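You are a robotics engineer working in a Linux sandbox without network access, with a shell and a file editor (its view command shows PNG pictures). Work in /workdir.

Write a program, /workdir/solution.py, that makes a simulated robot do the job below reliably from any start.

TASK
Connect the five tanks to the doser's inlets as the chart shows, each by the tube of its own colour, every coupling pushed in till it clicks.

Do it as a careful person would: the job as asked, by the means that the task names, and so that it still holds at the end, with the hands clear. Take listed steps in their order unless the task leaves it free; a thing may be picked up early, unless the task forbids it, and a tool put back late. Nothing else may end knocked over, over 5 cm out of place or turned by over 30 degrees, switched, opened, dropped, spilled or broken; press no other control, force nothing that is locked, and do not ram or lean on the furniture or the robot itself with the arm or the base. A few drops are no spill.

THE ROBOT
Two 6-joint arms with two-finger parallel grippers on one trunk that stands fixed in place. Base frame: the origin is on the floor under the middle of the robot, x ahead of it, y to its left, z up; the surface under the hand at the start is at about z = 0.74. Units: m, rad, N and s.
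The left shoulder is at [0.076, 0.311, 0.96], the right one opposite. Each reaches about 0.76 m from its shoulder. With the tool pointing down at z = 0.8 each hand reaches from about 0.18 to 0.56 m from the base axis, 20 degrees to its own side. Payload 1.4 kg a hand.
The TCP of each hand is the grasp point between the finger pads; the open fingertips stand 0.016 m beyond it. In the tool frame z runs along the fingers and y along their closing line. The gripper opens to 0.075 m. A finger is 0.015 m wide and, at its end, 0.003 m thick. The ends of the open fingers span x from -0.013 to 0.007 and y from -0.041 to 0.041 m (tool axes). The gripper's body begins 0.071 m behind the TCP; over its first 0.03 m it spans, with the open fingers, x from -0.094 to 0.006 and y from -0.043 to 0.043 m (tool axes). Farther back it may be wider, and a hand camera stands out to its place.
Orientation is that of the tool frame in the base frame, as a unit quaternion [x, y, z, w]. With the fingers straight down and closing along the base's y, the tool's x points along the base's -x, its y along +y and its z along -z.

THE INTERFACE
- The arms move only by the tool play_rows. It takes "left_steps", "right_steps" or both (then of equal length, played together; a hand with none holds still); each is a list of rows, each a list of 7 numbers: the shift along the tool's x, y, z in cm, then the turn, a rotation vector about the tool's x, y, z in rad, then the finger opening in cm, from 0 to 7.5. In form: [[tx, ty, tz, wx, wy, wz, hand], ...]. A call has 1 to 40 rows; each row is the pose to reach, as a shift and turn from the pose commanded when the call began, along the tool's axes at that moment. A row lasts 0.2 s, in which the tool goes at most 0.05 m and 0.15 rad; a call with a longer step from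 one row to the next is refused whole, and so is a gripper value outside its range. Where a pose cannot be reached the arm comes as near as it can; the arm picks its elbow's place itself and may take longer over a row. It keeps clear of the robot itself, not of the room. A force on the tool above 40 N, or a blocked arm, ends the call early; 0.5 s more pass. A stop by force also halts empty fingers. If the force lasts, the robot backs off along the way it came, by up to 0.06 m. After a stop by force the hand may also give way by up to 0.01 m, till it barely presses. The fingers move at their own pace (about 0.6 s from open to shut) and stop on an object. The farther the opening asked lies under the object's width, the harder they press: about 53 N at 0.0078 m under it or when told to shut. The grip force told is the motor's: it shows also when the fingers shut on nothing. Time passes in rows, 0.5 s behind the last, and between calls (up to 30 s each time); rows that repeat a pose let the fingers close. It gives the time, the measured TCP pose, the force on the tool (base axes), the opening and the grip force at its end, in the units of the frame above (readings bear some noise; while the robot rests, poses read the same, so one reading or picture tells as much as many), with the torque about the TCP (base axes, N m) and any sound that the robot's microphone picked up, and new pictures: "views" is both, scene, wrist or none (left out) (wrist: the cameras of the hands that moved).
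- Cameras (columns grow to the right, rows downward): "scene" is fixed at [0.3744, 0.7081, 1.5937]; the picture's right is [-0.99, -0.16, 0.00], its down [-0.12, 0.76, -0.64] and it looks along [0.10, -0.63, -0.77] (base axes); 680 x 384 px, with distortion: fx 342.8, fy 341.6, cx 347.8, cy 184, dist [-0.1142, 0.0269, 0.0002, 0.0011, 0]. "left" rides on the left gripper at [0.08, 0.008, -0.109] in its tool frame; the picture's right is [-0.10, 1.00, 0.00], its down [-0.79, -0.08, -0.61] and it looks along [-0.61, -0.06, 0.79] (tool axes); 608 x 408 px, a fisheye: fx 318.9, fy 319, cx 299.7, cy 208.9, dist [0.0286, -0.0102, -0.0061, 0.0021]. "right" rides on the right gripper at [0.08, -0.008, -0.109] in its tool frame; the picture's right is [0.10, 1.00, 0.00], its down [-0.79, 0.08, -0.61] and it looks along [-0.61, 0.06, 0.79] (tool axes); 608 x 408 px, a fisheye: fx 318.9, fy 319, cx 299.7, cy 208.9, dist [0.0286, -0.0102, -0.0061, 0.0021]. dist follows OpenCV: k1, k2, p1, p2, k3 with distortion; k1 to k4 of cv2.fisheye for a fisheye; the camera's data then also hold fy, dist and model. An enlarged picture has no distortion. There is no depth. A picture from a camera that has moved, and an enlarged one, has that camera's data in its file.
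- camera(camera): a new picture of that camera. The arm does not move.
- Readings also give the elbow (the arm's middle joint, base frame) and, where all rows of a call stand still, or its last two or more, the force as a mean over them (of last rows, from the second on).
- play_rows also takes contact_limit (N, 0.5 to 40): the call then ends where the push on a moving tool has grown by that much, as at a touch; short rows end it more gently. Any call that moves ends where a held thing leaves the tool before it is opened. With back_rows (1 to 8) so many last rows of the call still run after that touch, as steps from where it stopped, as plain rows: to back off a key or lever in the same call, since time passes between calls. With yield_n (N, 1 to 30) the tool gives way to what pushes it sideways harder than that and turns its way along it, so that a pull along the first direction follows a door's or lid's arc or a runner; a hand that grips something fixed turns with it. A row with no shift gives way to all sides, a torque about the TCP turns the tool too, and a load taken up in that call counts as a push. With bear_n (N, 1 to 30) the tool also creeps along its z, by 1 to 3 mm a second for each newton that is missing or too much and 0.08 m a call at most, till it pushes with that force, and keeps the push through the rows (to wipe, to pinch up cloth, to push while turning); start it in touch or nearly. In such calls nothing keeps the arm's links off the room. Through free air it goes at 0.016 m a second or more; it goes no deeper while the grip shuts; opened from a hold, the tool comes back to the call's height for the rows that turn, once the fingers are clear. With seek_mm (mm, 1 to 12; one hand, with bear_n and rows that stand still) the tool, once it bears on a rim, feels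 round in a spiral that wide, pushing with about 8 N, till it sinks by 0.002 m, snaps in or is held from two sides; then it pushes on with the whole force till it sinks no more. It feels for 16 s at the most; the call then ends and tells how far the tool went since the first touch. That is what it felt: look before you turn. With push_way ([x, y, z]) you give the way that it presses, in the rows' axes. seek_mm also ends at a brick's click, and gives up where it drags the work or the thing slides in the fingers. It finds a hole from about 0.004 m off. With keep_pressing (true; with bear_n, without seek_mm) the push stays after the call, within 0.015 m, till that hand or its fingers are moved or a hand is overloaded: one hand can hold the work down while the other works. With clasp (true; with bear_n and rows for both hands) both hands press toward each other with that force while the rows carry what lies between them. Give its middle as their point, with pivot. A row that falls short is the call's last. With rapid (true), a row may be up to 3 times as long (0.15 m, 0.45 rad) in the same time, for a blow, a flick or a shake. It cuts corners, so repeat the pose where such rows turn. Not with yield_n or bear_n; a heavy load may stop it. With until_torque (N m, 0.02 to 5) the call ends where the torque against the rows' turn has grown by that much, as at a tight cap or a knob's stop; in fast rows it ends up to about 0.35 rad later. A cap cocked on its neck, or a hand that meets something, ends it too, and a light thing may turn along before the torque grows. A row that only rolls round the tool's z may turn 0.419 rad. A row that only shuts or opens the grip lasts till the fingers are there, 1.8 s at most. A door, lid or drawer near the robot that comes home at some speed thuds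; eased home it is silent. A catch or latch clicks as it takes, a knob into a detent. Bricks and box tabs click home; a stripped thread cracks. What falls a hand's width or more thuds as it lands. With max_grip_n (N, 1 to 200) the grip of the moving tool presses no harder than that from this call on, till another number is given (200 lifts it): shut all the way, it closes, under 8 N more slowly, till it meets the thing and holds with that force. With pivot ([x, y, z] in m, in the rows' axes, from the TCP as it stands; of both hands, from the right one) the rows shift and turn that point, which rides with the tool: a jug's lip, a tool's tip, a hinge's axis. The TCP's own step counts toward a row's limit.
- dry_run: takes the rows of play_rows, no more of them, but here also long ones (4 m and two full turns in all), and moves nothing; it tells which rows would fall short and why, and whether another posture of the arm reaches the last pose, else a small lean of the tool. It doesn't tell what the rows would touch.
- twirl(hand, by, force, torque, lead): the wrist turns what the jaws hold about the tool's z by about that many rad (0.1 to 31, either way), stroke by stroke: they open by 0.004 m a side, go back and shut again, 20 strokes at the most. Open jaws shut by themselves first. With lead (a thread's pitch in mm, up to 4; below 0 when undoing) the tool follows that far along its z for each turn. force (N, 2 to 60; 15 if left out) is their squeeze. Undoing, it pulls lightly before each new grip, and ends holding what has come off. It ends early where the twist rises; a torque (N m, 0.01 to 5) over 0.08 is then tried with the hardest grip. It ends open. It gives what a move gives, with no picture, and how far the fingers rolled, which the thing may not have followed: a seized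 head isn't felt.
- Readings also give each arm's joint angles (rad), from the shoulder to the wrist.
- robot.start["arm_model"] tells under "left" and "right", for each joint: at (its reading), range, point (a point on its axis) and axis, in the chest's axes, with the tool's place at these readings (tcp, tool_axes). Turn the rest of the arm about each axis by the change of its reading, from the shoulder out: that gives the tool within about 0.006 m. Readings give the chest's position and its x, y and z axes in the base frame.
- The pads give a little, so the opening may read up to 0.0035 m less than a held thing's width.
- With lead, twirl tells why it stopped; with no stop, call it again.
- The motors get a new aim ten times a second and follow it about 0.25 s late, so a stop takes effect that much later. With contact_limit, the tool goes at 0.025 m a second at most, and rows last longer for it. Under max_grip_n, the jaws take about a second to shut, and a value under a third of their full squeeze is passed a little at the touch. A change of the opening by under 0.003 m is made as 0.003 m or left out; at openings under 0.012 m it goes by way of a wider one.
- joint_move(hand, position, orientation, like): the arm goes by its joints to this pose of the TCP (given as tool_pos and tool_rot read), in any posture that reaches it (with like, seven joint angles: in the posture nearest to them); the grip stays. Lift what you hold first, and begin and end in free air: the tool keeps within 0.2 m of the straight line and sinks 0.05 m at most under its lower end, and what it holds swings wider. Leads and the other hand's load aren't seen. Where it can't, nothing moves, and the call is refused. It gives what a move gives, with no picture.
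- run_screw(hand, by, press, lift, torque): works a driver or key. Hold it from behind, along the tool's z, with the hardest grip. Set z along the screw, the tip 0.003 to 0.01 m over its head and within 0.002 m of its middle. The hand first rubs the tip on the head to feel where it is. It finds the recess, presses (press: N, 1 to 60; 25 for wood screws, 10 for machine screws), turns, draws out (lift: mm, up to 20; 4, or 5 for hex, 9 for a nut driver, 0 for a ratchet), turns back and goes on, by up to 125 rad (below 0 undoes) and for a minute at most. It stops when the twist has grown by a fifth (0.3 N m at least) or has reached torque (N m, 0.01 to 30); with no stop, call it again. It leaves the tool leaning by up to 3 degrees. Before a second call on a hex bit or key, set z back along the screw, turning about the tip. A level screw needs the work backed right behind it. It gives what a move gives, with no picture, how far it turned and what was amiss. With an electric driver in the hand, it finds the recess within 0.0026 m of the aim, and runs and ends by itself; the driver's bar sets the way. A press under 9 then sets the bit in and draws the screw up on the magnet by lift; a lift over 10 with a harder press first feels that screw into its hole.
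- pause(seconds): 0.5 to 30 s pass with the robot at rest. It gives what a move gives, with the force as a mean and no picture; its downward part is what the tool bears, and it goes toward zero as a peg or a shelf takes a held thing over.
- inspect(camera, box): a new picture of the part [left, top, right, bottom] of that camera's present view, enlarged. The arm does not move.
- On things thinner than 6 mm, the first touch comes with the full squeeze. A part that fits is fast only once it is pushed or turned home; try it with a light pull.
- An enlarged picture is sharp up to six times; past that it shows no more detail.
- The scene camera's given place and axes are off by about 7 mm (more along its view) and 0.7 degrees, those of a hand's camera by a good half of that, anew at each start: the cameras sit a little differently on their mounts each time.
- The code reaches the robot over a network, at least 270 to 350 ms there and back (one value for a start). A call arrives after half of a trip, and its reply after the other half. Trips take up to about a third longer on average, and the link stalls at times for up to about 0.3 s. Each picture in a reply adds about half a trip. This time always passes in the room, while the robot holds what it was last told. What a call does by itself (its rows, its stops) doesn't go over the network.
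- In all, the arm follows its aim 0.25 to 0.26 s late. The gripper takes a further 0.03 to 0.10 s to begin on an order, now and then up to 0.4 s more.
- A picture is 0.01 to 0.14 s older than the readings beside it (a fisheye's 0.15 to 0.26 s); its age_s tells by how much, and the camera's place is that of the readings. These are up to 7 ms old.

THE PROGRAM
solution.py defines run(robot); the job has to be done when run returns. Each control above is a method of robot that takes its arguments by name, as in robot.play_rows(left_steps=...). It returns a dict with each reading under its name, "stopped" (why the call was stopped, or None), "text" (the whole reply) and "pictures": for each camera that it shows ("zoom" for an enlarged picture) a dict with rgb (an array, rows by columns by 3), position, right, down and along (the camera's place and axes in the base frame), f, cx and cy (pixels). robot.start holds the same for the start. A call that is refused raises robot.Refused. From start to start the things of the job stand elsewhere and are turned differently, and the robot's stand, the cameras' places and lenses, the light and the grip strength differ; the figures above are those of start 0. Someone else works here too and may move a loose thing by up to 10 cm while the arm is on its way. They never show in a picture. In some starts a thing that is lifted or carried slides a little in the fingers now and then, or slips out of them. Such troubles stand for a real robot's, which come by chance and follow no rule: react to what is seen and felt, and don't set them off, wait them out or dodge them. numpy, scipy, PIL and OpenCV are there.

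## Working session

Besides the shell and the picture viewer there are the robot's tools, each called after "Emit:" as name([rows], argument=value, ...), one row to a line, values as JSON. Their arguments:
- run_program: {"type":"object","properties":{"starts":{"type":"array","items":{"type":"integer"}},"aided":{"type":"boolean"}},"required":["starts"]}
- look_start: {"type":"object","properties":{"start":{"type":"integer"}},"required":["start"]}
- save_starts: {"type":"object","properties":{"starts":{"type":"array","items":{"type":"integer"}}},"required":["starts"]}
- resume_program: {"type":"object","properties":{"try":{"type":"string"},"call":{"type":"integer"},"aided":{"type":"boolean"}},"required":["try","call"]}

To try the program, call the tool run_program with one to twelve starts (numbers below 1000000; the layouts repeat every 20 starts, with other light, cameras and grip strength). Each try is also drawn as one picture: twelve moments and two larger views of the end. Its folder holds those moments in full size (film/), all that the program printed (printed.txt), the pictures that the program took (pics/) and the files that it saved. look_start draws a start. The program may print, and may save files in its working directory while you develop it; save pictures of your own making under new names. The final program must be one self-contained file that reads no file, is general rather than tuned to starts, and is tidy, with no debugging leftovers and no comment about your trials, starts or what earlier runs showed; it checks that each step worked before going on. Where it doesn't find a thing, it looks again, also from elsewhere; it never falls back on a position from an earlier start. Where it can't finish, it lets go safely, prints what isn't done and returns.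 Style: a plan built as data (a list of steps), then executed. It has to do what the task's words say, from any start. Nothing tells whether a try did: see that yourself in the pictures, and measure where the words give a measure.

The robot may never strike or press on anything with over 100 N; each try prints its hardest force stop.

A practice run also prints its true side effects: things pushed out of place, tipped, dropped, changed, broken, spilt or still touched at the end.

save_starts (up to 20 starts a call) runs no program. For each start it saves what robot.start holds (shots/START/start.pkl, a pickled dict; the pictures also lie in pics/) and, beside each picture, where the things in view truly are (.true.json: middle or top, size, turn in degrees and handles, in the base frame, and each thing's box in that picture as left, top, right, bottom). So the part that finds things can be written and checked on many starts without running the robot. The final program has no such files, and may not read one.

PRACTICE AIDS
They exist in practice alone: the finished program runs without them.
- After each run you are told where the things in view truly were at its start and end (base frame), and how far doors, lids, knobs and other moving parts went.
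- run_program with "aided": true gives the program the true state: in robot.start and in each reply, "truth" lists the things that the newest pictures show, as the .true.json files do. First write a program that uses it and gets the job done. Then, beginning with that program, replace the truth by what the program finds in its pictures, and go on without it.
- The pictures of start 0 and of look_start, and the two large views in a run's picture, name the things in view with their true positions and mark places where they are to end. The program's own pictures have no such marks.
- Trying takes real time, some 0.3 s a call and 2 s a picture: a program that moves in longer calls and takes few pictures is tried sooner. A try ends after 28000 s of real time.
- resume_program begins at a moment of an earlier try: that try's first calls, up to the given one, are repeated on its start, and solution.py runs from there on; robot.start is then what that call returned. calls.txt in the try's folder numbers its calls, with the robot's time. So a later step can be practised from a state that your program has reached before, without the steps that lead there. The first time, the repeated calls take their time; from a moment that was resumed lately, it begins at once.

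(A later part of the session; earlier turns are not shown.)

Emit:
run_program(starts=[120,121,122,123,124,125,126,127,128,131,132,139])

```text
start 120: the program ran to its end; ended at 1099 s after 681 calls; force stops 1, the hardest at 40 N; side effects: none; picture: runs/038_start120/film.png
truly, at the start (base frame, m): green tube middle [0.478, -0.095, 0.743]; green coupling middle [0.483, 0.198, 0.747], turned -1.0 degrees; green coupling middle [0.471, -0.388, 0.747], turned -1.0 degrees; yellow tube middle [0.446, 0.011, 0.744]; yellow coupling middle [0.467, 0.302, 0.747], turned -2.0 degrees; yellow coupling middle [0.407, -0.279, 0.747], turned -6.0 degrees; blue tube middle [0.382, -0.088, 0.743]; blue coupling middle [0.33, 0.195, 0.747], turned 24.0 degrees; blue coupling middle [0.388, -0.38, 0.747], turned 3.0 degrees; red tube middle [0.438, -0.001, 0.743]; red coupling middle [0.409, 0.287, 0.747], turned -1.0 degrees; red coupling middle [0.454, -0.287, 0.747], turned -10.0 degrees; purple tube middle [0.382, 0.16, 0.744]; purple coupling middle [0.421, 0.45, 0.747], turned -7.0 degrees; purple coupling middle [0.348, -0.13, 0.747], turned -4.0 degrees
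truly, at the end (base frame, m): green tube middle [0.376, 0.127, 0.765]; green coupling middle [0.494, 0.319, 0.79], turned -90.0 degrees; green coupling middle [0.494, -0.065, 0.79], turned 90.0 degrees; yellow tube middle [0.357, 0.124, 0.763]; yellow coupling middle [0.494, 0.267, 0.79], turned -90.0 degrees; yellow coupling middle [0.494, -0.015, 0.79], turned 90.0 degrees; blue tube middle [0.374, 0.024, 0.765]; blue coupling middle [0.494, 0.215, 0.79], turned -90.0 degrees; blue coupling middle [0.494, -0.165, 0.79], turned 90.0 degrees; red tube middle [0.373, -0.024, 0.769]; red coupling middle [0.494, 0.163, 0.79], turned -90.0 degrees; red coupling middle [0.494, -0.215, 0.79], turned 90.0 degrees; purple tube middle [0.353, 0.001, 0.758]; purple coupling middle [0.494, 0.111, 0.79], turned -90.0 degrees; purple coupling middle [0.494, -0.115, 0.79], turned 90.0 degrees
5 681 sg sy p P P sr b P P g P P sy y P P [540 take: the red coupling is not seen where it was] r P P

start 121: the program ran to its end; ended at 1548 s after 951 calls; force stops 1, the hardest at 40 N; side effects: none; picture: runs/038_start121/film.png
truly, at the start (base frame, m): green tube middle [0.412, 0.091, 0.75]; green coupling middle [0.446, 0.379, 0.747], turned -174.0 degrees; green coupling middle [0.337, -0.192, 0.747], turned 162.0 degrees; yellow tube middle [0.387, 0.153, 0.744]; yellow coupling middle [0.38, 0.441, 0.752], turned -11.0 degrees; yellow coupling middle [0.406, -0.138, 0.747], turned 0.0 degrees; blue tube middle [0.275, 0.147, 0.743]; blue coupling middle [0.276, 0.441, 0.747], turned 0.0 degrees; blue coupling middle [0.274, -0.146, 0.747], turned 0.0 degrees; red tube middle [0.409, 0.236, 0.744]; red coupling middle [0.431, 0.528, 0.748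], turned -10.0 degrees; red coupling middle [0.418, -0.057, 0.747], turned 5.0 degrees; purple tube middle [0.388, 0.318, 0.744]; purple coupling middle [0.373, 0.61, 0.748], turned 1.0 degrees; purple coupling middle [0.436, 0.032, 0.748], turned 20.0 degrees; filter column middle [0.338, -0.629, 0.782], turned -180.0 degrees
truly, at the end (base frame, m): green tube middle [0.327, 0.279, 0.762]; green coupling middle [0.444, 0.469, 0.79], turned -89.0 degrees; green coupling middle [0.444, 0.085, 0.79], turned 90.0 degrees; yellow tube middle [0.309, 0.273, 0.761]; yellow coupling middle [0.444, 0.417, 0.79], turned -90.0 degrees; yellow coupling middle [0.444, 0.135, 0.79], turned 91.0 degrees; blue tube middle [0.323, 0.174, 0.769]; blue coupling middle [0.444, 0.365, 0.79], turned -89.0 degrees; blue coupling middle [0.444, -0.015, 0.79], turned 91.0 degrees; red tube middle [0.406, 0.356, 0.743]; red coupling middle [0.334, 0.637, 0.747], turned 27.0 degrees; red coupling middle [0.434, 0.065, 0.748], turned 4.0 degrees; purple tube middle [0.302, 0.145, 0.761]; purple coupling middle [0.444, 0.261, 0.79], turned -90.0 degrees; purple coupling middle [0.444, 0.035, 0.79], turned 90.0 degrees; filter column middle [0.338, -0.629, 0.782], turned -180.0 degrees
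4 951 sy sp sg g P P [245 take: the right hand missed its tube] sy y P P sp sr p P P b P P [685 choose: no tube can be taken] [713 choose: no tube can be taken] sr [755 choose: no tube can be taken] [768 choose: no tube can be taken] [796 choose: no tube can be taken] [805 choose: no tube can be taken] [818 choose: no tube can be taken] [846 choose: no tube can be taken] [855 choose: no tube can be taken] [868 choose: no tube can be taken] [896 choose: no tube can be taken] [905 choose: no tube can be taken] [918 choose: no tube can be taken] [946 choose: no tube can be taken]

start 122: the program ran to its end; ended at 1102 s after 645 calls; force stops 0; side effects: none; picture: runs/038_start122/film.png
truly, at the start (base frame, m): green tube middle [0.341, 0.034, 0.744]; green coupling middle [0.291, 0.318, 0.748], turned 25.0 degrees; green coupling middle [0.349, -0.259, 0.748], turned 2.0 degrees; yellow tube middle [0.393, 0.085, 0.743]; yellow coupling middle [0.398, 0.378, 0.747], turned -1.0 degrees; yellow coupling middle [0.389, -0.208, 0.747], turned -1.0 degrees; blue tube middle [0.271, 0.031, 0.743]; blue coupling middle [0.262, 0.325, 0.747], turned 2.0 degrees; blue coupling middle [0.279, -0.261, 0.747], turned 2.0 degrees; red tube middle [0.43, 0.126, 0.743]; red coupling middle [0.433, 0.419, 0.747], turned -1.0 degrees; red coupling middle [0.427, -0.167, 0.747], turned -1.0 degrees; purple tube middle [0.323, 0.272, 0.743]; purple coupling middle [0.339, 0.564, 0.747], turned -3.0 degrees; purple coupling middle [0.311, -0.02, 0.747], turned -3.0 degrees; filter column middle [0.338, -0.679, 0.782], turned -180.0 degrees
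truly, at the end (base frame, m): green tube middle [0.325, 0.227, 0.769]; green coupling middle [0.444, 0.419, 0.79], turned -90.0 degrees; green coupling middle [0.444, 0.035, 0.79], turned 91.0 degrees; yellow tube middle [0.308, 0.223, 0.761]; yellow coupling middle [0.444, 0.367, 0.79], turned -90.0 degrees; yellow coupling middle [0.444, 0.085, 0.79], turned 91.0 degrees; blue tube middle [0.323, 0.124, 0.767]; blue coupling middle [0.443, 0.315, 0.79], turned -89.0 degrees; blue coupling middle [0.444, -0.065, 0.79], turned 90.0 degrees; red tube middle [0.324, 0.077, 0.765]; red coupling middle [0.444, 0.263, 0.79], turned -90.0 degrees; red coupling middle [0.444, -0.115, 0.79], turned 91.0 degrees; purple tube middle [0.303, 0.097, 0.759]; purple coupling middle [0.444, 0.211, 0.79], turned -90.0 degrees; purple coupling middle [0.444, -0.015, 0.79], turned 90.0 degrees; filter column middle [0.338, -0.679, 0.782], turned -180.0 degrees
5 645 sg sr sr p P P r P P b P P sy y P P g P P

start 123: the program ran to its end; ended at 1091 s after 669 calls; force stops 2, the hardest at 40 N; side effects: none; picture: runs/038_start123/film.png
truly, at the start (base frame, m): green tube middle [0.411, -0.051, 0.744]; green coupling middle [0.373, 0.239, 0.747], turned 3.0 degrees; green coupling middle [0.434, -0.34, 0.747], turned -4.0 degrees; yellow tube middle [0.488, 0.04, 0.746]; yellow coupling middle [0.477, 0.332, 0.748], turned 6.0 degrees; yellow coupling middle [0.482, -0.253, 0.748], turned -2.0 degrees; blue tube middle [0.32, 0.04, 0.743]; blue coupling middle [0.318, 0.333, 0.747], turned 0.0 degrees; blue coupling middle [0.322, -0.253, 0.747], turned 0.0 degrees; red tube middle [0.491, 0.164, 0.745]; red coupling middle [0.502, 0.456,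 0.748], turned -3.0 degrees; red coupling middle [0.47, -0.127, 0.748], turned -8.0 degrees; purple tube middle [0.424, 0.038, 0.743]; purple coupling middle [0.446, 0.328, 0.747], turned 1.0 degrees; purple coupling middle [0.38, -0.25, 0.747], turned -7.0 degrees; filter column middle [0.388, -0.779, 0.782], turned -180.0 degrees
truly, at the end (base frame, m): green tube middle [0.374, 0.13, 0.766]; green coupling middle [0.494, 0.319, 0.79], turned -89.0 degrees; green coupling middle [0.494, -0.065, 0.79], turned 90.0 degrees; yellow tube middle [0.363, 0.127, 0.762]; yellow coupling middle [0.494, 0.267, 0.79], turned -90.0 degrees; yellow coupling middle [0.494, -0.015, 0.79], turned 90.0 degrees; blue tube middle [0.374, 0.025, 0.764]; blue coupling middle [0.494, 0.215, 0.79], turned -90.0 degrees; blue coupling middle [0.494, -0.165, 0.79], turned 90.0 degrees; red tube middle [0.376, -0.024, 0.763]; red coupling middle [0.494, 0.163, 0.79], turned -90.0 degrees; red coupling middle [0.494, -0.215, 0.79], turned 90.0 degrees; purple tube middle [0.352, 0.001, 0.762]; purple coupling middle [0.494, 0.111, 0.79], turned -90.0 degrees; purple coupling middle [0.494, -0.115, 0.79], turned 90.0 degrees
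5 669 sy sg sp sy y P P r P P b P P g P P p P P

start 124: the program ran to its end; ended at 1043 s after 653 calls; force stops 0; side effects: none; picture: runs/038_start124/film.png
truly, at the start (base frame, m): green tube middle [0.428, -0.006, 0.745]; green coupling middle [0.379, 0.283, 0.748], turned 13.0 degrees; green coupling middle [0.45, -0.298, 0.747], turned 0.0 degrees; yellow tube middle [0.459, 0.142, 0.743]; yellow coupling middle [0.46, 0.431, 0.747], turned -12.0 degrees; yellow coupling middle [0.465, -0.15, 0.747], turned -4.0 degrees; blue tube middle [0.45, 0.014, 0.744]; blue coupling middle [0.496, 0.302, 0.747], turned -3.0 degrees; blue coupling middle [0.397, -0.273, 0.747], turned -9.0 degrees; red tube middle [0.395, 0.105, 0.743]; red coupling middle [0.394, 0.398, 0.747], turned 3.0 degrees; red coupling middle [0.402, -0.188, 0.747], turned 1.0 degrees; purple tube middle [0.355, 0.09, 0.743]; purple coupling middle [0.361, 0.383, 0.747], turned -1.0 degrees; purple coupling middle [0.35, -0.203, 0.747], turned -1.0 degrees; filter column middle [0.388, -0.729, 0.782], turned -180.0 degrees
truly, at the end (base frame, m): green tube middle [0.375, 0.177, 0.766]; green coupling middle [0.494, 0.369, 0.79], turned -90.0 degrees; green coupling middle [0.494, -0.015, 0.79], turned 90.0 degrees; yellow tube middle [0.358, 0.173, 0.76]; yellow coupling middle [0.494, 0.317, 0.79], turned -90.0 degrees; yellow coupling middle [0.494, 0.035, 0.79], turned 91.0 degrees; blue tube middle [0.373, 0.076, 0.767]; blue coupling middle [0.494, 0.265, 0.79], turned -90.0 degrees; blue coupling middle [0.494, -0.115, 0.79], turned 90.0 degrees; red tube middle [0.373, 0.025, 0.769]; red coupling middle [0.494, 0.213, 0.79], turned -90.0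 degrees; red coupling middle [0.494, -0.165, 0.79], turned 90.0 degrees; purple tube middle [0.353, 0.051, 0.758]; purple coupling middle [0.494, 0.161, 0.79], turned -90.0 degrees; purple coupling middle [0.494, -0.065, 0.79], turned 90.0 degrees; filter column middle [0.388, -0.729, 0.782], turned -180.0 degrees
5 653 sb sb p P P sg y P P g P P b [459 regrasp: the blue tube has moved] L b P P r P P

start 125: the program ran to its end; ended at 898 s after 542 calls; force stops 0; side effects: none; picture: runs/038_start125/film.png
truly, at the start (base frame, m): green tube middle [0.351, 0.08, 0.743]; green coupling middle [0.337, 0.373, 0.747], turned 0.0 degrees; green coupling middle [0.366, -0.213, 0.747], turned 3.0 degrees; yellow tube middle [0.41, 0.154, 0.743]; yellow coupling middle [0.402, 0.447, 0.747], turned 2.0 degrees; yellow coupling middle [0.418, -0.139, 0.747], turned 2.0 degrees; blue tube middle [0.274, 0.134, 0.743]; blue coupling middle [0.278, 0.427, 0.747], turned -1.0 degrees; blue coupling middle [0.268, -0.159, 0.747], turned -1.0 degrees; red tube middle [0.365, 0.186, 0.743]; red coupling middle [0.348, 0.479, 0.747], turned 3.0 degrees; red coupling middle [0.378, -0.107, 0.747], turned 3.0 degrees; purple tube middle [0.316, 0.164, 0.743]; purple coupling middle [0.314, 0.457, 0.747], turned 0.0 degrees; purple coupling middle [0.318, -0.129, 0.747], turned 0.0 degrees; filter column middle [0.338, -0.679, 0.782], turned -180.0 degrees
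truly, at the end (base frame, m): green tube middle [0.325, 0.228, 0.765]; green coupling middle [0.444, 0.419, 0.79], turned -89.0 degrees; green coupling middle [0.444, 0.035, 0.79], turned 90.0 degrees; yellow tube middle [0.308, 0.223, 0.763]; yellow coupling middle [0.444, 0.367, 0.79], turned -90.0 degrees; yellow coupling middle [0.444, 0.085, 0.79], turned 90.0 degrees; blue tube middle [0.322, 0.125, 0.77]; blue coupling middle [0.444, 0.315, 0.79], turned -90.0 degrees; blue coupling middle [0.444, -0.065, 0.79], turned 90.0 degrees; red tube middle [0.323, 0.075, 0.769]; red coupling middle [0.444, 0.263, 0.79], turned -90.0 degrees; red coupling middle [0.444, -0.115, 0.79], turned 90.0 degrees; purple tube middle [0.303, 0.099, 0.759]; purple coupling middle [0.444, 0.211, 0.79], turned -90.0 degrees; purple coupling middle [0.444, -0.015, 0.79], turned 90.0 degrees; filter column middle [0.338, -0.679, 0.782], turned -180.0 degrees
5 542 sy p P P g P P y P P r P P b P P

start 126: the program ran to its end; ended at 1060 s after 661 calls; force stops 1, the hardest at 40 N; side effects: none; picture: runs/038_start126/film.png
truly, at the start (base frame, m): green tube middle [0.402, -0.026, 0.743]; green coupling middle [0.446, 0.262, 0.748], turned -11.0 degrees; green coupling middle [0.383, -0.318, 0.747], turned -4.0 degrees; yellow tube middle [0.432, 0.151, 0.743]; yellow coupling middle [0.426, 0.442, 0.747], turned -1.0 degrees; yellow coupling middle [0.418, -0.14, 0.747], turned -3.0 degrees; blue tube middle [0.268, 0.133, 0.743]; blue coupling middle [0.273, 0.426, 0.747], turned -1.0 degrees; blue coupling middle [0.263, -0.16, 0.747], turned -1.0 degrees; red tube middle [0.397, 0.021, 0.745]; red coupling middle [0.376, 0.308, 0.747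], turned -8.0 degrees; red coupling middle [0.463, -0.263, 0.747], turned 10.0 degrees; purple tube middle [0.313, 0.12, 0.743]; purple coupling middle [0.316, 0.413, 0.747], turned 0.0 degrees; purple coupling middle [0.312, -0.173, 0.747], turned 0.0 degrees; filter column middle [0.338, -0.729, 0.782], turned -180.0 degrees
truly, at the end (base frame, m): green tube middle [0.325, 0.175, 0.772]; green coupling middle [0.444, 0.369, 0.79], turned 91.0 degrees; green coupling middle [0.444, -0.015, 0.79], turned -89.0 degrees; yellow tube middle [0.308, 0.173, 0.761]; yellow coupling middle [0.444, 0.317, 0.79], turned -90.0 degrees; yellow coupling middle [0.444, 0.035, 0.79], turned 91.0 degrees; blue tube middle [0.323, 0.073, 0.768]; blue coupling middle [0.444, 0.265, 0.79], turned -89.0 degrees; blue coupling middle [0.444, -0.115, 0.79], turned 90.0 degrees; red tube middle [0.324, 0.026, 0.765]; red coupling middle [0.444, 0.213, 0.79], turned -90.0 degrees; red coupling middle [0.444, -0.165, 0.79], turned 90.0 degrees; purple tube middle [0.302, 0.046, 0.758]; purple coupling middle [0.444, 0.161, 0.79], turned -90.0 degrees; purple coupling middle [0.444, -0.065, 0.79], turned 90.0 degrees; filter column middle [0.338, -0.729, 0.782], turned -180.0 degrees
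5 661 sg sr p P P sy r P P sg y P P b P P g P P

start 127: the program ran to its end; ended at 1877 s after 1074 calls; force stops 3, the hardest at 43 N; side effects: none; picture: runs/038_start127/film.png
truly, at the start (base frame, m): green tube middle [0.375, -0.032, 0.744]; green coupling middle [0.425, 0.256, 0.747], turned -13.0 degrees; green coupling middle [0.339, -0.323, 0.747], turned -8.0 degrees; yellow tube middle [0.436, 0.035, 0.743]; yellow coupling middle [0.446, 0.328, 0.747], turned -2.0 degrees; yellow coupling middle [0.429, -0.257, 0.747], turned -1.0 degrees; blue tube middle [0.266, 0.025, 0.743]; blue coupling middle [0.259, 0.318, 0.747], turned 1.0 degrees; blue coupling middle [0.272, -0.268, 0.747], turned 1.0 degrees; red tube middle [0.4, 0.169, 0.744]; red coupling middle [0.46, 0.456, 0.747], turned -11.0 degrees; red coupling middle [0.337, -0.117, 0.747], turned -17.0 degrees; purple tube middle [0.322, 0.07, 0.743]; purple coupling middle [0.34, 0.363, 0.747], turned -3.0 degrees; purple coupling middle [0.306, -0.222, 0.747], turned -3.0 degrees
truly, at the end (base frame, m): green tube middle [0.334, 0.119, 0.772]; green coupling middle [0.444, 0.319, 0.79], turned 91.0 degrees; green coupling middle [0.443, -0.065, 0.79], turned -90.0 degrees; yellow tube middle [0.325, 0.09, 0.769]; yellow coupling middle [0.444, 0.267, 0.79], turned -89.0 degrees; yellow coupling middle [0.444, -0.015, 0.79], turned 91.0 degrees; blue tube middle [0.323, 0.02, 0.763]; blue coupling middle [0.443, 0.215, 0.79], turned -90.0 degrees; blue coupling middle [0.444, -0.165, 0.79], turned 90.0 degrees; red tube middle [0.325, -0.014, 0.762]; red coupling middle [0.444, 0.163, 0.79], turned -94.0 degrees; red coupling middle [0.444, -0.214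, 0.79], turned -115.0 degrees; purple tube middle [0.31, 0.024, 0.764]; purple coupling middle [0.444, 0.111, 0.79], turned -90.0 degrees; purple coupling middle [0.444, -0.115, 0.79], turned 90.0 degrees
5 1074 sr sg sg sg sy r P P b P [382 plug: the blue coupling did not click into the doser] L b [446 regrasp: the blue coupling is not seen where it was] b [496 regrasp: the blue coupling is not seen where it was] b P p P P sy sy g P P [793 take: the left hand missed its tube] y [840 regrasp: the yellow tube has moved] L H sy sy y P P

start 128: the program ran to its end; ended at 1062 s after 663 calls; force stops 0; side effects: none; picture: runs/038_start128/film.png
truly, at the start (base frame, m): green tube middle [0.345, -0.043, 0.744]; green coupling middle [0.339, 0.25, 0.747], turned 1.0 degrees; green coupling middle [0.361, -0.336, 0.748], turned 7.0 degrees; yellow tube middle [0.376, -0.146, 0.743]; yellow coupling middle [0.439, 0.14, 0.747], turned -12.0 degrees; yellow coupling middle [0.314, -0.433, 0.747], turned -12.0 degrees; blue tube middle [0.291, -0.054, 0.743]; blue coupling middle [0.274, 0.238, 0.747], turned 3.0 degrees; blue coupling middle [0.309, -0.347, 0.747], turned 3.0 degrees; red tube middle [0.368, 0.035, 0.744]; red coupling middle [0.372, 0.328, 0.747], turned -1.0 degrees; red coupling middle [0.367, -0.258, 0.748], turned 1.0 degrees; purple tube middle [0.319, 0.097, 0.744]; purple coupling middle [0.304, 0.388, 0.748], turned 0.0 degrees; purple coupling middle [0.401, -0.176, 0.748], turned 34.0 degrees
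truly, at the end (base frame, m): green tube middle [0.325, 0.078, 0.767]; green coupling middle [0.444, 0.269, 0.79], turned -90.0 degrees; green coupling middle [0.444, -0.115, 0.79], turned 90.0 degrees; yellow tube middle [0.308, 0.074, 0.76]; yellow coupling middle [0.444, 0.217, 0.79], turned -90.0 degrees; yellow coupling middle [0.444, -0.065, 0.79], turned 90.0 degrees; blue tube middle [0.323, -0.026, 0.769]; blue coupling middle [0.444, 0.165, 0.79], turned -90.0 degrees; blue coupling middle [0.444, -0.215, 0.79], turned 90.0 degrees; red tube middle [0.322, -0.074, 0.77]; red coupling middle [0.444, 0.113, 0.79], turned -90.0 degrees; red coupling middle [0.444, -0.265, 0.789], turned 90.0 degrees; purple tube middle [0.3, -0.049, 0.761]; purple coupling middle [0.444, 0.061, 0.79], turned 90.0 degrees; purple coupling middle [0.444, -0.165, 0.79], turned -90.0 degrees
5 663 [41 take: the left hand missed its tube] sg sr sp p P P y P P g P P b P P r P P

start 131: the program ran to its end; ended at 990 s after 590 calls; force stops 0; side effects: none; picture: runs/038_start131/film.png
truly, at the start (base frame, m): green tube middle [0.337, 0.151, 0.743]; green coupling middle [0.326, 0.444, 0.747], turned 1.0 degrees; green coupling middle [0.341, -0.141, 0.747], turned -1.0 degrees; yellow tube middle [0.411, 0.108, 0.743]; yellow coupling middle [0.394, 0.399, 0.747], turned -2.0 degrees; yellow coupling middle [0.444, -0.183, 0.747], turned 6.0 degrees; blue tube middle [0.265, 0.165, 0.743]; blue coupling middle [0.259, 0.458, 0.747], turned 1.0 degrees; blue coupling middle [0.269, -0.128, 0.747], turned 1.0 degrees; red tube middle [0.427, 0.23, 0.744]; red coupling middle [0.413, 0.522, 0.747], turned 4.0 degrees; red coupling middle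 [0.405, -0.061, 0.748], turned -14.0 degrees; purple tube middle [0.336, 0.217, 0.744]; purple coupling middle [0.347, 0.504, 0.747], turned 15.0 degrees; purple coupling middle [0.3, -0.07, 0.747], turned 2.0 degrees; filter column middle [0.338, -0.629, 0.782], turned -180.0 degrees
truly, at the end (base frame, m): green tube middle [0.324, 0.277, 0.768]; green coupling middle [0.444, 0.469, 0.79], turned -90.0 degrees; green coupling middle [0.444, 0.085, 0.79], turned 91.0 degrees; yellow tube middle [0.308, 0.272, 0.76]; yellow coupling middle [0.444, 0.417, 0.79], turned -90.0 degrees; yellow coupling middle [0.444, 0.135, 0.79], turned 91.0 degrees; blue tube middle [0.323, 0.173, 0.768]; blue coupling middle [0.444, 0.365, 0.79], turned -89.0 degrees; blue coupling middle [0.444, -0.015, 0.79], turned 90.0 degrees; red tube middle [0.324, 0.127, 0.765]; red coupling middle [0.444, 0.313, 0.79], turned -90.0 degrees; red coupling middle [0.444, -0.065, 0.79], turned 91.0 degrees; purple tube middle [0.302, 0.147, 0.759]; purple coupling middle [0.444, 0.261, 0.79], turned -90.0 degrees; purple coupling middle [0.444, 0.035, 0.79], turned 91.0 degrees; filter column middle [0.338, -0.629, 0.782], turned -180.0 degrees
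5 590 p P P sr r P P y P P sg b P P g P P

start 132: the program ran to its end; ended at 984 s after 615 calls; force stops 1, the hardest at 40 N; side effects: none; picture: runs/038_start132/film.png
truly, at the start (base frame, m): green tube middle [0.348, -0.04, 0.744]; green coupling middle [0.34, 0.25, 0.747], turned 1.0 degrees; green coupling middle [0.29, -0.32, 0.747], turned -22.0 degrees; yellow tube middle [0.399, -0.056, 0.743]; yellow coupling middle [0.403, 0.237, 0.747], turned -1.0 degrees; yellow coupling middle [0.395, -0.349, 0.747], turned -1.0 degrees; blue tube middle [0.329, -0.148, 0.744]; blue coupling middle [0.262, 0.138, 0.747], turned 10.0 degrees; blue coupling middle [0.39, -0.435, 0.747], turned 11.0 degrees; red tube middle [0.377, 0.054, 0.743]; red coupling middle [0.376, 0.347, 0.747], turned 0.0 degrees; red coupling middle [0.376, -0.239, 0.747], turned 0.0 degrees; purple tube middle [0.304, 0.053, 0.743]; purple coupling middle [0.287, 0.34, 0.747], turned 16.0 degrees; purple coupling middle [0.297, -0.234, 0.747], turned 10.0 degrees
truly, at the end (base frame, m): green tube middle [0.325, 0.08, 0.765]; green coupling middle [0.444, 0.269, 0.79], turned -90.0 degrees; green coupling middle [0.444, -0.115, 0.79], turned 90.0 degrees; yellow tube middle [0.313, 0.078, 0.762]; yellow coupling middle [0.444, 0.217, 0.79], turned -90.0 degrees; yellow coupling middle [0.444, -0.065, 0.79], turned 90.0 degrees; blue tube middle [0.327, -0.025, 0.77]; blue coupling middle [0.444, 0.165, 0.79], turned 90.0 degrees; blue coupling middle [0.444, -0.215, 0.79], turned -91.0 degrees; red tube middle [0.324, -0.076, 0.764]; red coupling middle [0.444, 0.113, 0.79], turned -90.0 degrees; red coupling middle [0.444, -0.265, 0.79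], turned 90.0 degrees; purple tube middle [0.301, -0.049, 0.763]; purple coupling middle [0.444, 0.061, 0.79], turned -91.0 degrees; purple coupling middle [0.444, -0.165, 0.79], turned 90.0 degrees
5 615 sb y P P g P P r P P sb sb sp b P P p P P

start 139: the program ran to its end; ended at 977 s after 570 calls; force stops 1, the hardest at 40 N; side effects: none; picture: runs/038_start139/film.png
truly, at the start (base frame, m): green tube middle [0.397, 0.088, 0.743]; green coupling middle [0.393, 0.381, 0.747], turned 1.0 degrees; green coupling middle [0.401, -0.205, 0.747], turned 1.0 degrees; yellow tube middle [0.462, 0.073, 0.744]; yellow coupling middle [0.47, 0.363, 0.748], turned -7.0 degrees; yellow coupling middle [0.462, -0.219, 0.747], turned 2.0 degrees; blue tube middle [0.323, 0.133, 0.743]; blue coupling middle [0.323, 0.426, 0.747], turned 0.0 degrees; blue coupling middle [0.323, -0.16, 0.747], turned 0.0 degrees; red tube middle [0.468, 0.195, 0.743]; red coupling middle [0.455, 0.487, 0.747], turned -5.0 degrees; red coupling middle [0.485, -0.096, 0.747], turned 1.0 degrees; purple tube middle [0.364, 0.18, 0.743]; purple coupling middle [0.363, 0.473, 0.747], turned 0.0 degrees; purple coupling middle [0.366, -0.113, 0.747], turned 0.0 degrees; filter column middle [0.388, -0.679, 0.782], turned -180.0 degrees
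truly, at the end (base frame, m): green tube middle [0.374, 0.228, 0.77]; green coupling middle [0.494, 0.419, 0.79], turned -90.0 degrees; green coupling middle [0.494, 0.035, 0.79], turned 91.0 degrees; yellow tube middle [0.359, 0.223, 0.76]; yellow coupling middle [0.494, 0.367, 0.79], turned -90.0 degrees; yellow coupling middle [0.494, 0.085, 0.79], turned 90.0 degrees; blue tube middle [0.373, 0.124, 0.765]; blue coupling middle [0.494, 0.315, 0.79], turned -90.0 degrees; blue coupling middle [0.494, -0.065, 0.79], turned 90.0 degrees; red tube middle [0.376, 0.075, 0.763]; red coupling middle [0.494, 0.263, 0.79], turned -90.0 degrees; red coupling middle [0.494, -0.115, 0.79], turned 90.0 degrees; purple tube middle [0.352, 0.098, 0.762]; purple coupling middle [0.494, 0.211, 0.79], turned -90.0 degrees; purple coupling middle [0.494, -0.015, 0.79], turned 91.0 degrees; filter column middle [0.388, -0.679, 0.782], turned -180.0 degrees
5 570 sg y P P sr r P P b P P p P P g P P
```

```bash
cd /workdir; ls runs/038_start121/*.z | sed 's/.*state//;s/.z//' | sort -n | tr '\n' ' '; grep -E "plan_|END" runs/038_start121/dev.txt | cut -c1-230 | head -30; cat tmp/maps.py
```

```text
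25 57 91 122 225 260 296 400 438 474 580 685 713 722 755 768 796 805 818 846 855 868 896 905 918 946 [25] plan_shift 86.2 [] ['yellow [365 358] yaw 76 reach 9  t0 l-10 o19 c2.8'] [399.5 454.4] 88
[57] plan_shift 33.7 [('green', 5)] ['purple [431  36] yaw -74 reach 0 F t0 l-18 o22 c11.1'] [390.9 -25.5] 82
[91] plan_shift 6.1 [] ['green [436 343] yaw 85 reach 4 F t0 l25 o13 c3.7'] [346.6 347.4] -80
[122] plan_shift 2.1 []
[122] plan_connection ['green [346 377] yaw 99 reach 0  t0 l-0 o28 c0.0', 'green [ 325 -195] yaw -104 reach 0 F t0 l-0 o33 c0.4'] yr yr
[225] plan_shift 15.3 [('yellow', 15)] ['yellow [414   0] yaw -83 reach 5 F t0 l-10 o12 c14.9'] [370.1   5.9] 66
[245] END the right hand missed its tube
[260] plan_shift 20.3 [('yellow', 12)] ['yellow [412 -43] yaw -87 reach 0 F t0 l-10 o22 c12.1'] [357.1 -39.2] 68
[296] plan_shift 8.4 []
[296] plan_connection ['yellow [404 535] yaw 95 reach 0  t0 l-0 o22 c1.4', 'yellow [357 -37] yaw -108 reach 0 F t0 l-0 o25 c0.4'] yr yr yp
[400] plan_shift 10.0 [] ['purple [391 -23] yaw -91 reach 0 F t0 l-0 o33 c0.4'] [317.7 -52.6] 62
[438] plan_shift 40.6 [('red', 60)] ['red [434 569] yaw 78 reach 0  t0 l-0 o33 c0.0'] [393.9 609.9] 106
[474] plan_shift 49.1 [('red', 60)]
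[474] plan_connection ['purple [376 521] yaw 91 reach 0  t0 l-0 o33 c0.0', 'purple [320 -51] yaw -115 reach 0 F t0 l-0 o33 c0.4'] 
[580] plan_shift 59.0 [('red', 60)]
[580] plan_connection ['blue [273 433] yaw 71 reach 0  t0 l-0 o33 c0.0', 'blue [ 273 -140] yaw -87 reach 0 F t0 l-0 o33 c0.4'] 
[685] plan_shift 92.3 [('red', 60)]
[685] plan_connection TROUBLE no tube can be taken
[685] END no tube can be taken
[713] plan_shift 92.9 [('red', 60)]
[713] plan_connection TROUBLE no tube can be taken
[713] END no tube can be taken
[722] plan_shift 92.9 [('red', 60)] ['red [395 612] yaw 101 reach 0  t0 l-0 o33 c0.0'] [332.  637.5] 118
[755] plan_shift 99.6 [('red', 60)]
[755] plan_connection TROUBLE no tube can be taken
[755] END no tube can be taken
[768] plan_shift 103.5 [('red', 60)]
[768] plan_connection TROUBLE no tube can be taken
[768] END no tube can be taken
[796] plan_shift 103.3 [('red', 60)]
exec(open('tmp/off.py').read())
# maps.py run [a:b] scale
import zlib,types
run=sys.argv[1]; L,arms,bench=load(run); ims=[]
ns=sorted(int(os.path.basename(f)[5:-2]) for f in glob.glob(f'runs/{run}/state*.z'))
if len(sys.argv)>2: ns=ns[slice(*[int(v) if v else None for v in sys.argv[2].split(':')])]
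class U(pickle.Unpickler):
    def find_class(s,m,n): return globals()[n] if n in globals() and isinstance(globals()[n],type) else super().find_class(m,n)
import io
def state(run,n): return U(io.BytesIO(zlib.decompress(open(f'runs/{run}/state{n}.z','rb').read()))).load()[0]
for n in ns:
    job=state(run,n); n0=n-4*len(TABLE_VIEWS[job.setbacks%3][1]); ks=[k for k in looks(L) if n0<k<=n and L[k][0]!="camera"]
    m=TableMap(job.bench,[v for k in ks for v in views_at(L,arms,k)]); ims.append(draw_x(m,str(n)))
if len(ims)%2: ims.append(ims[0]*0)
h=len(ims)//2; sc=float(sys.argv[3]) if len(sys.argv)>3 else .75
save('a.jpg',cv2.resize(np.hstack([np.vstack(ims[:h]),np.vstack(ims[h:])]),None,fx=sc,fy=sc,interpolation=cv2.INTER_AREA))
```

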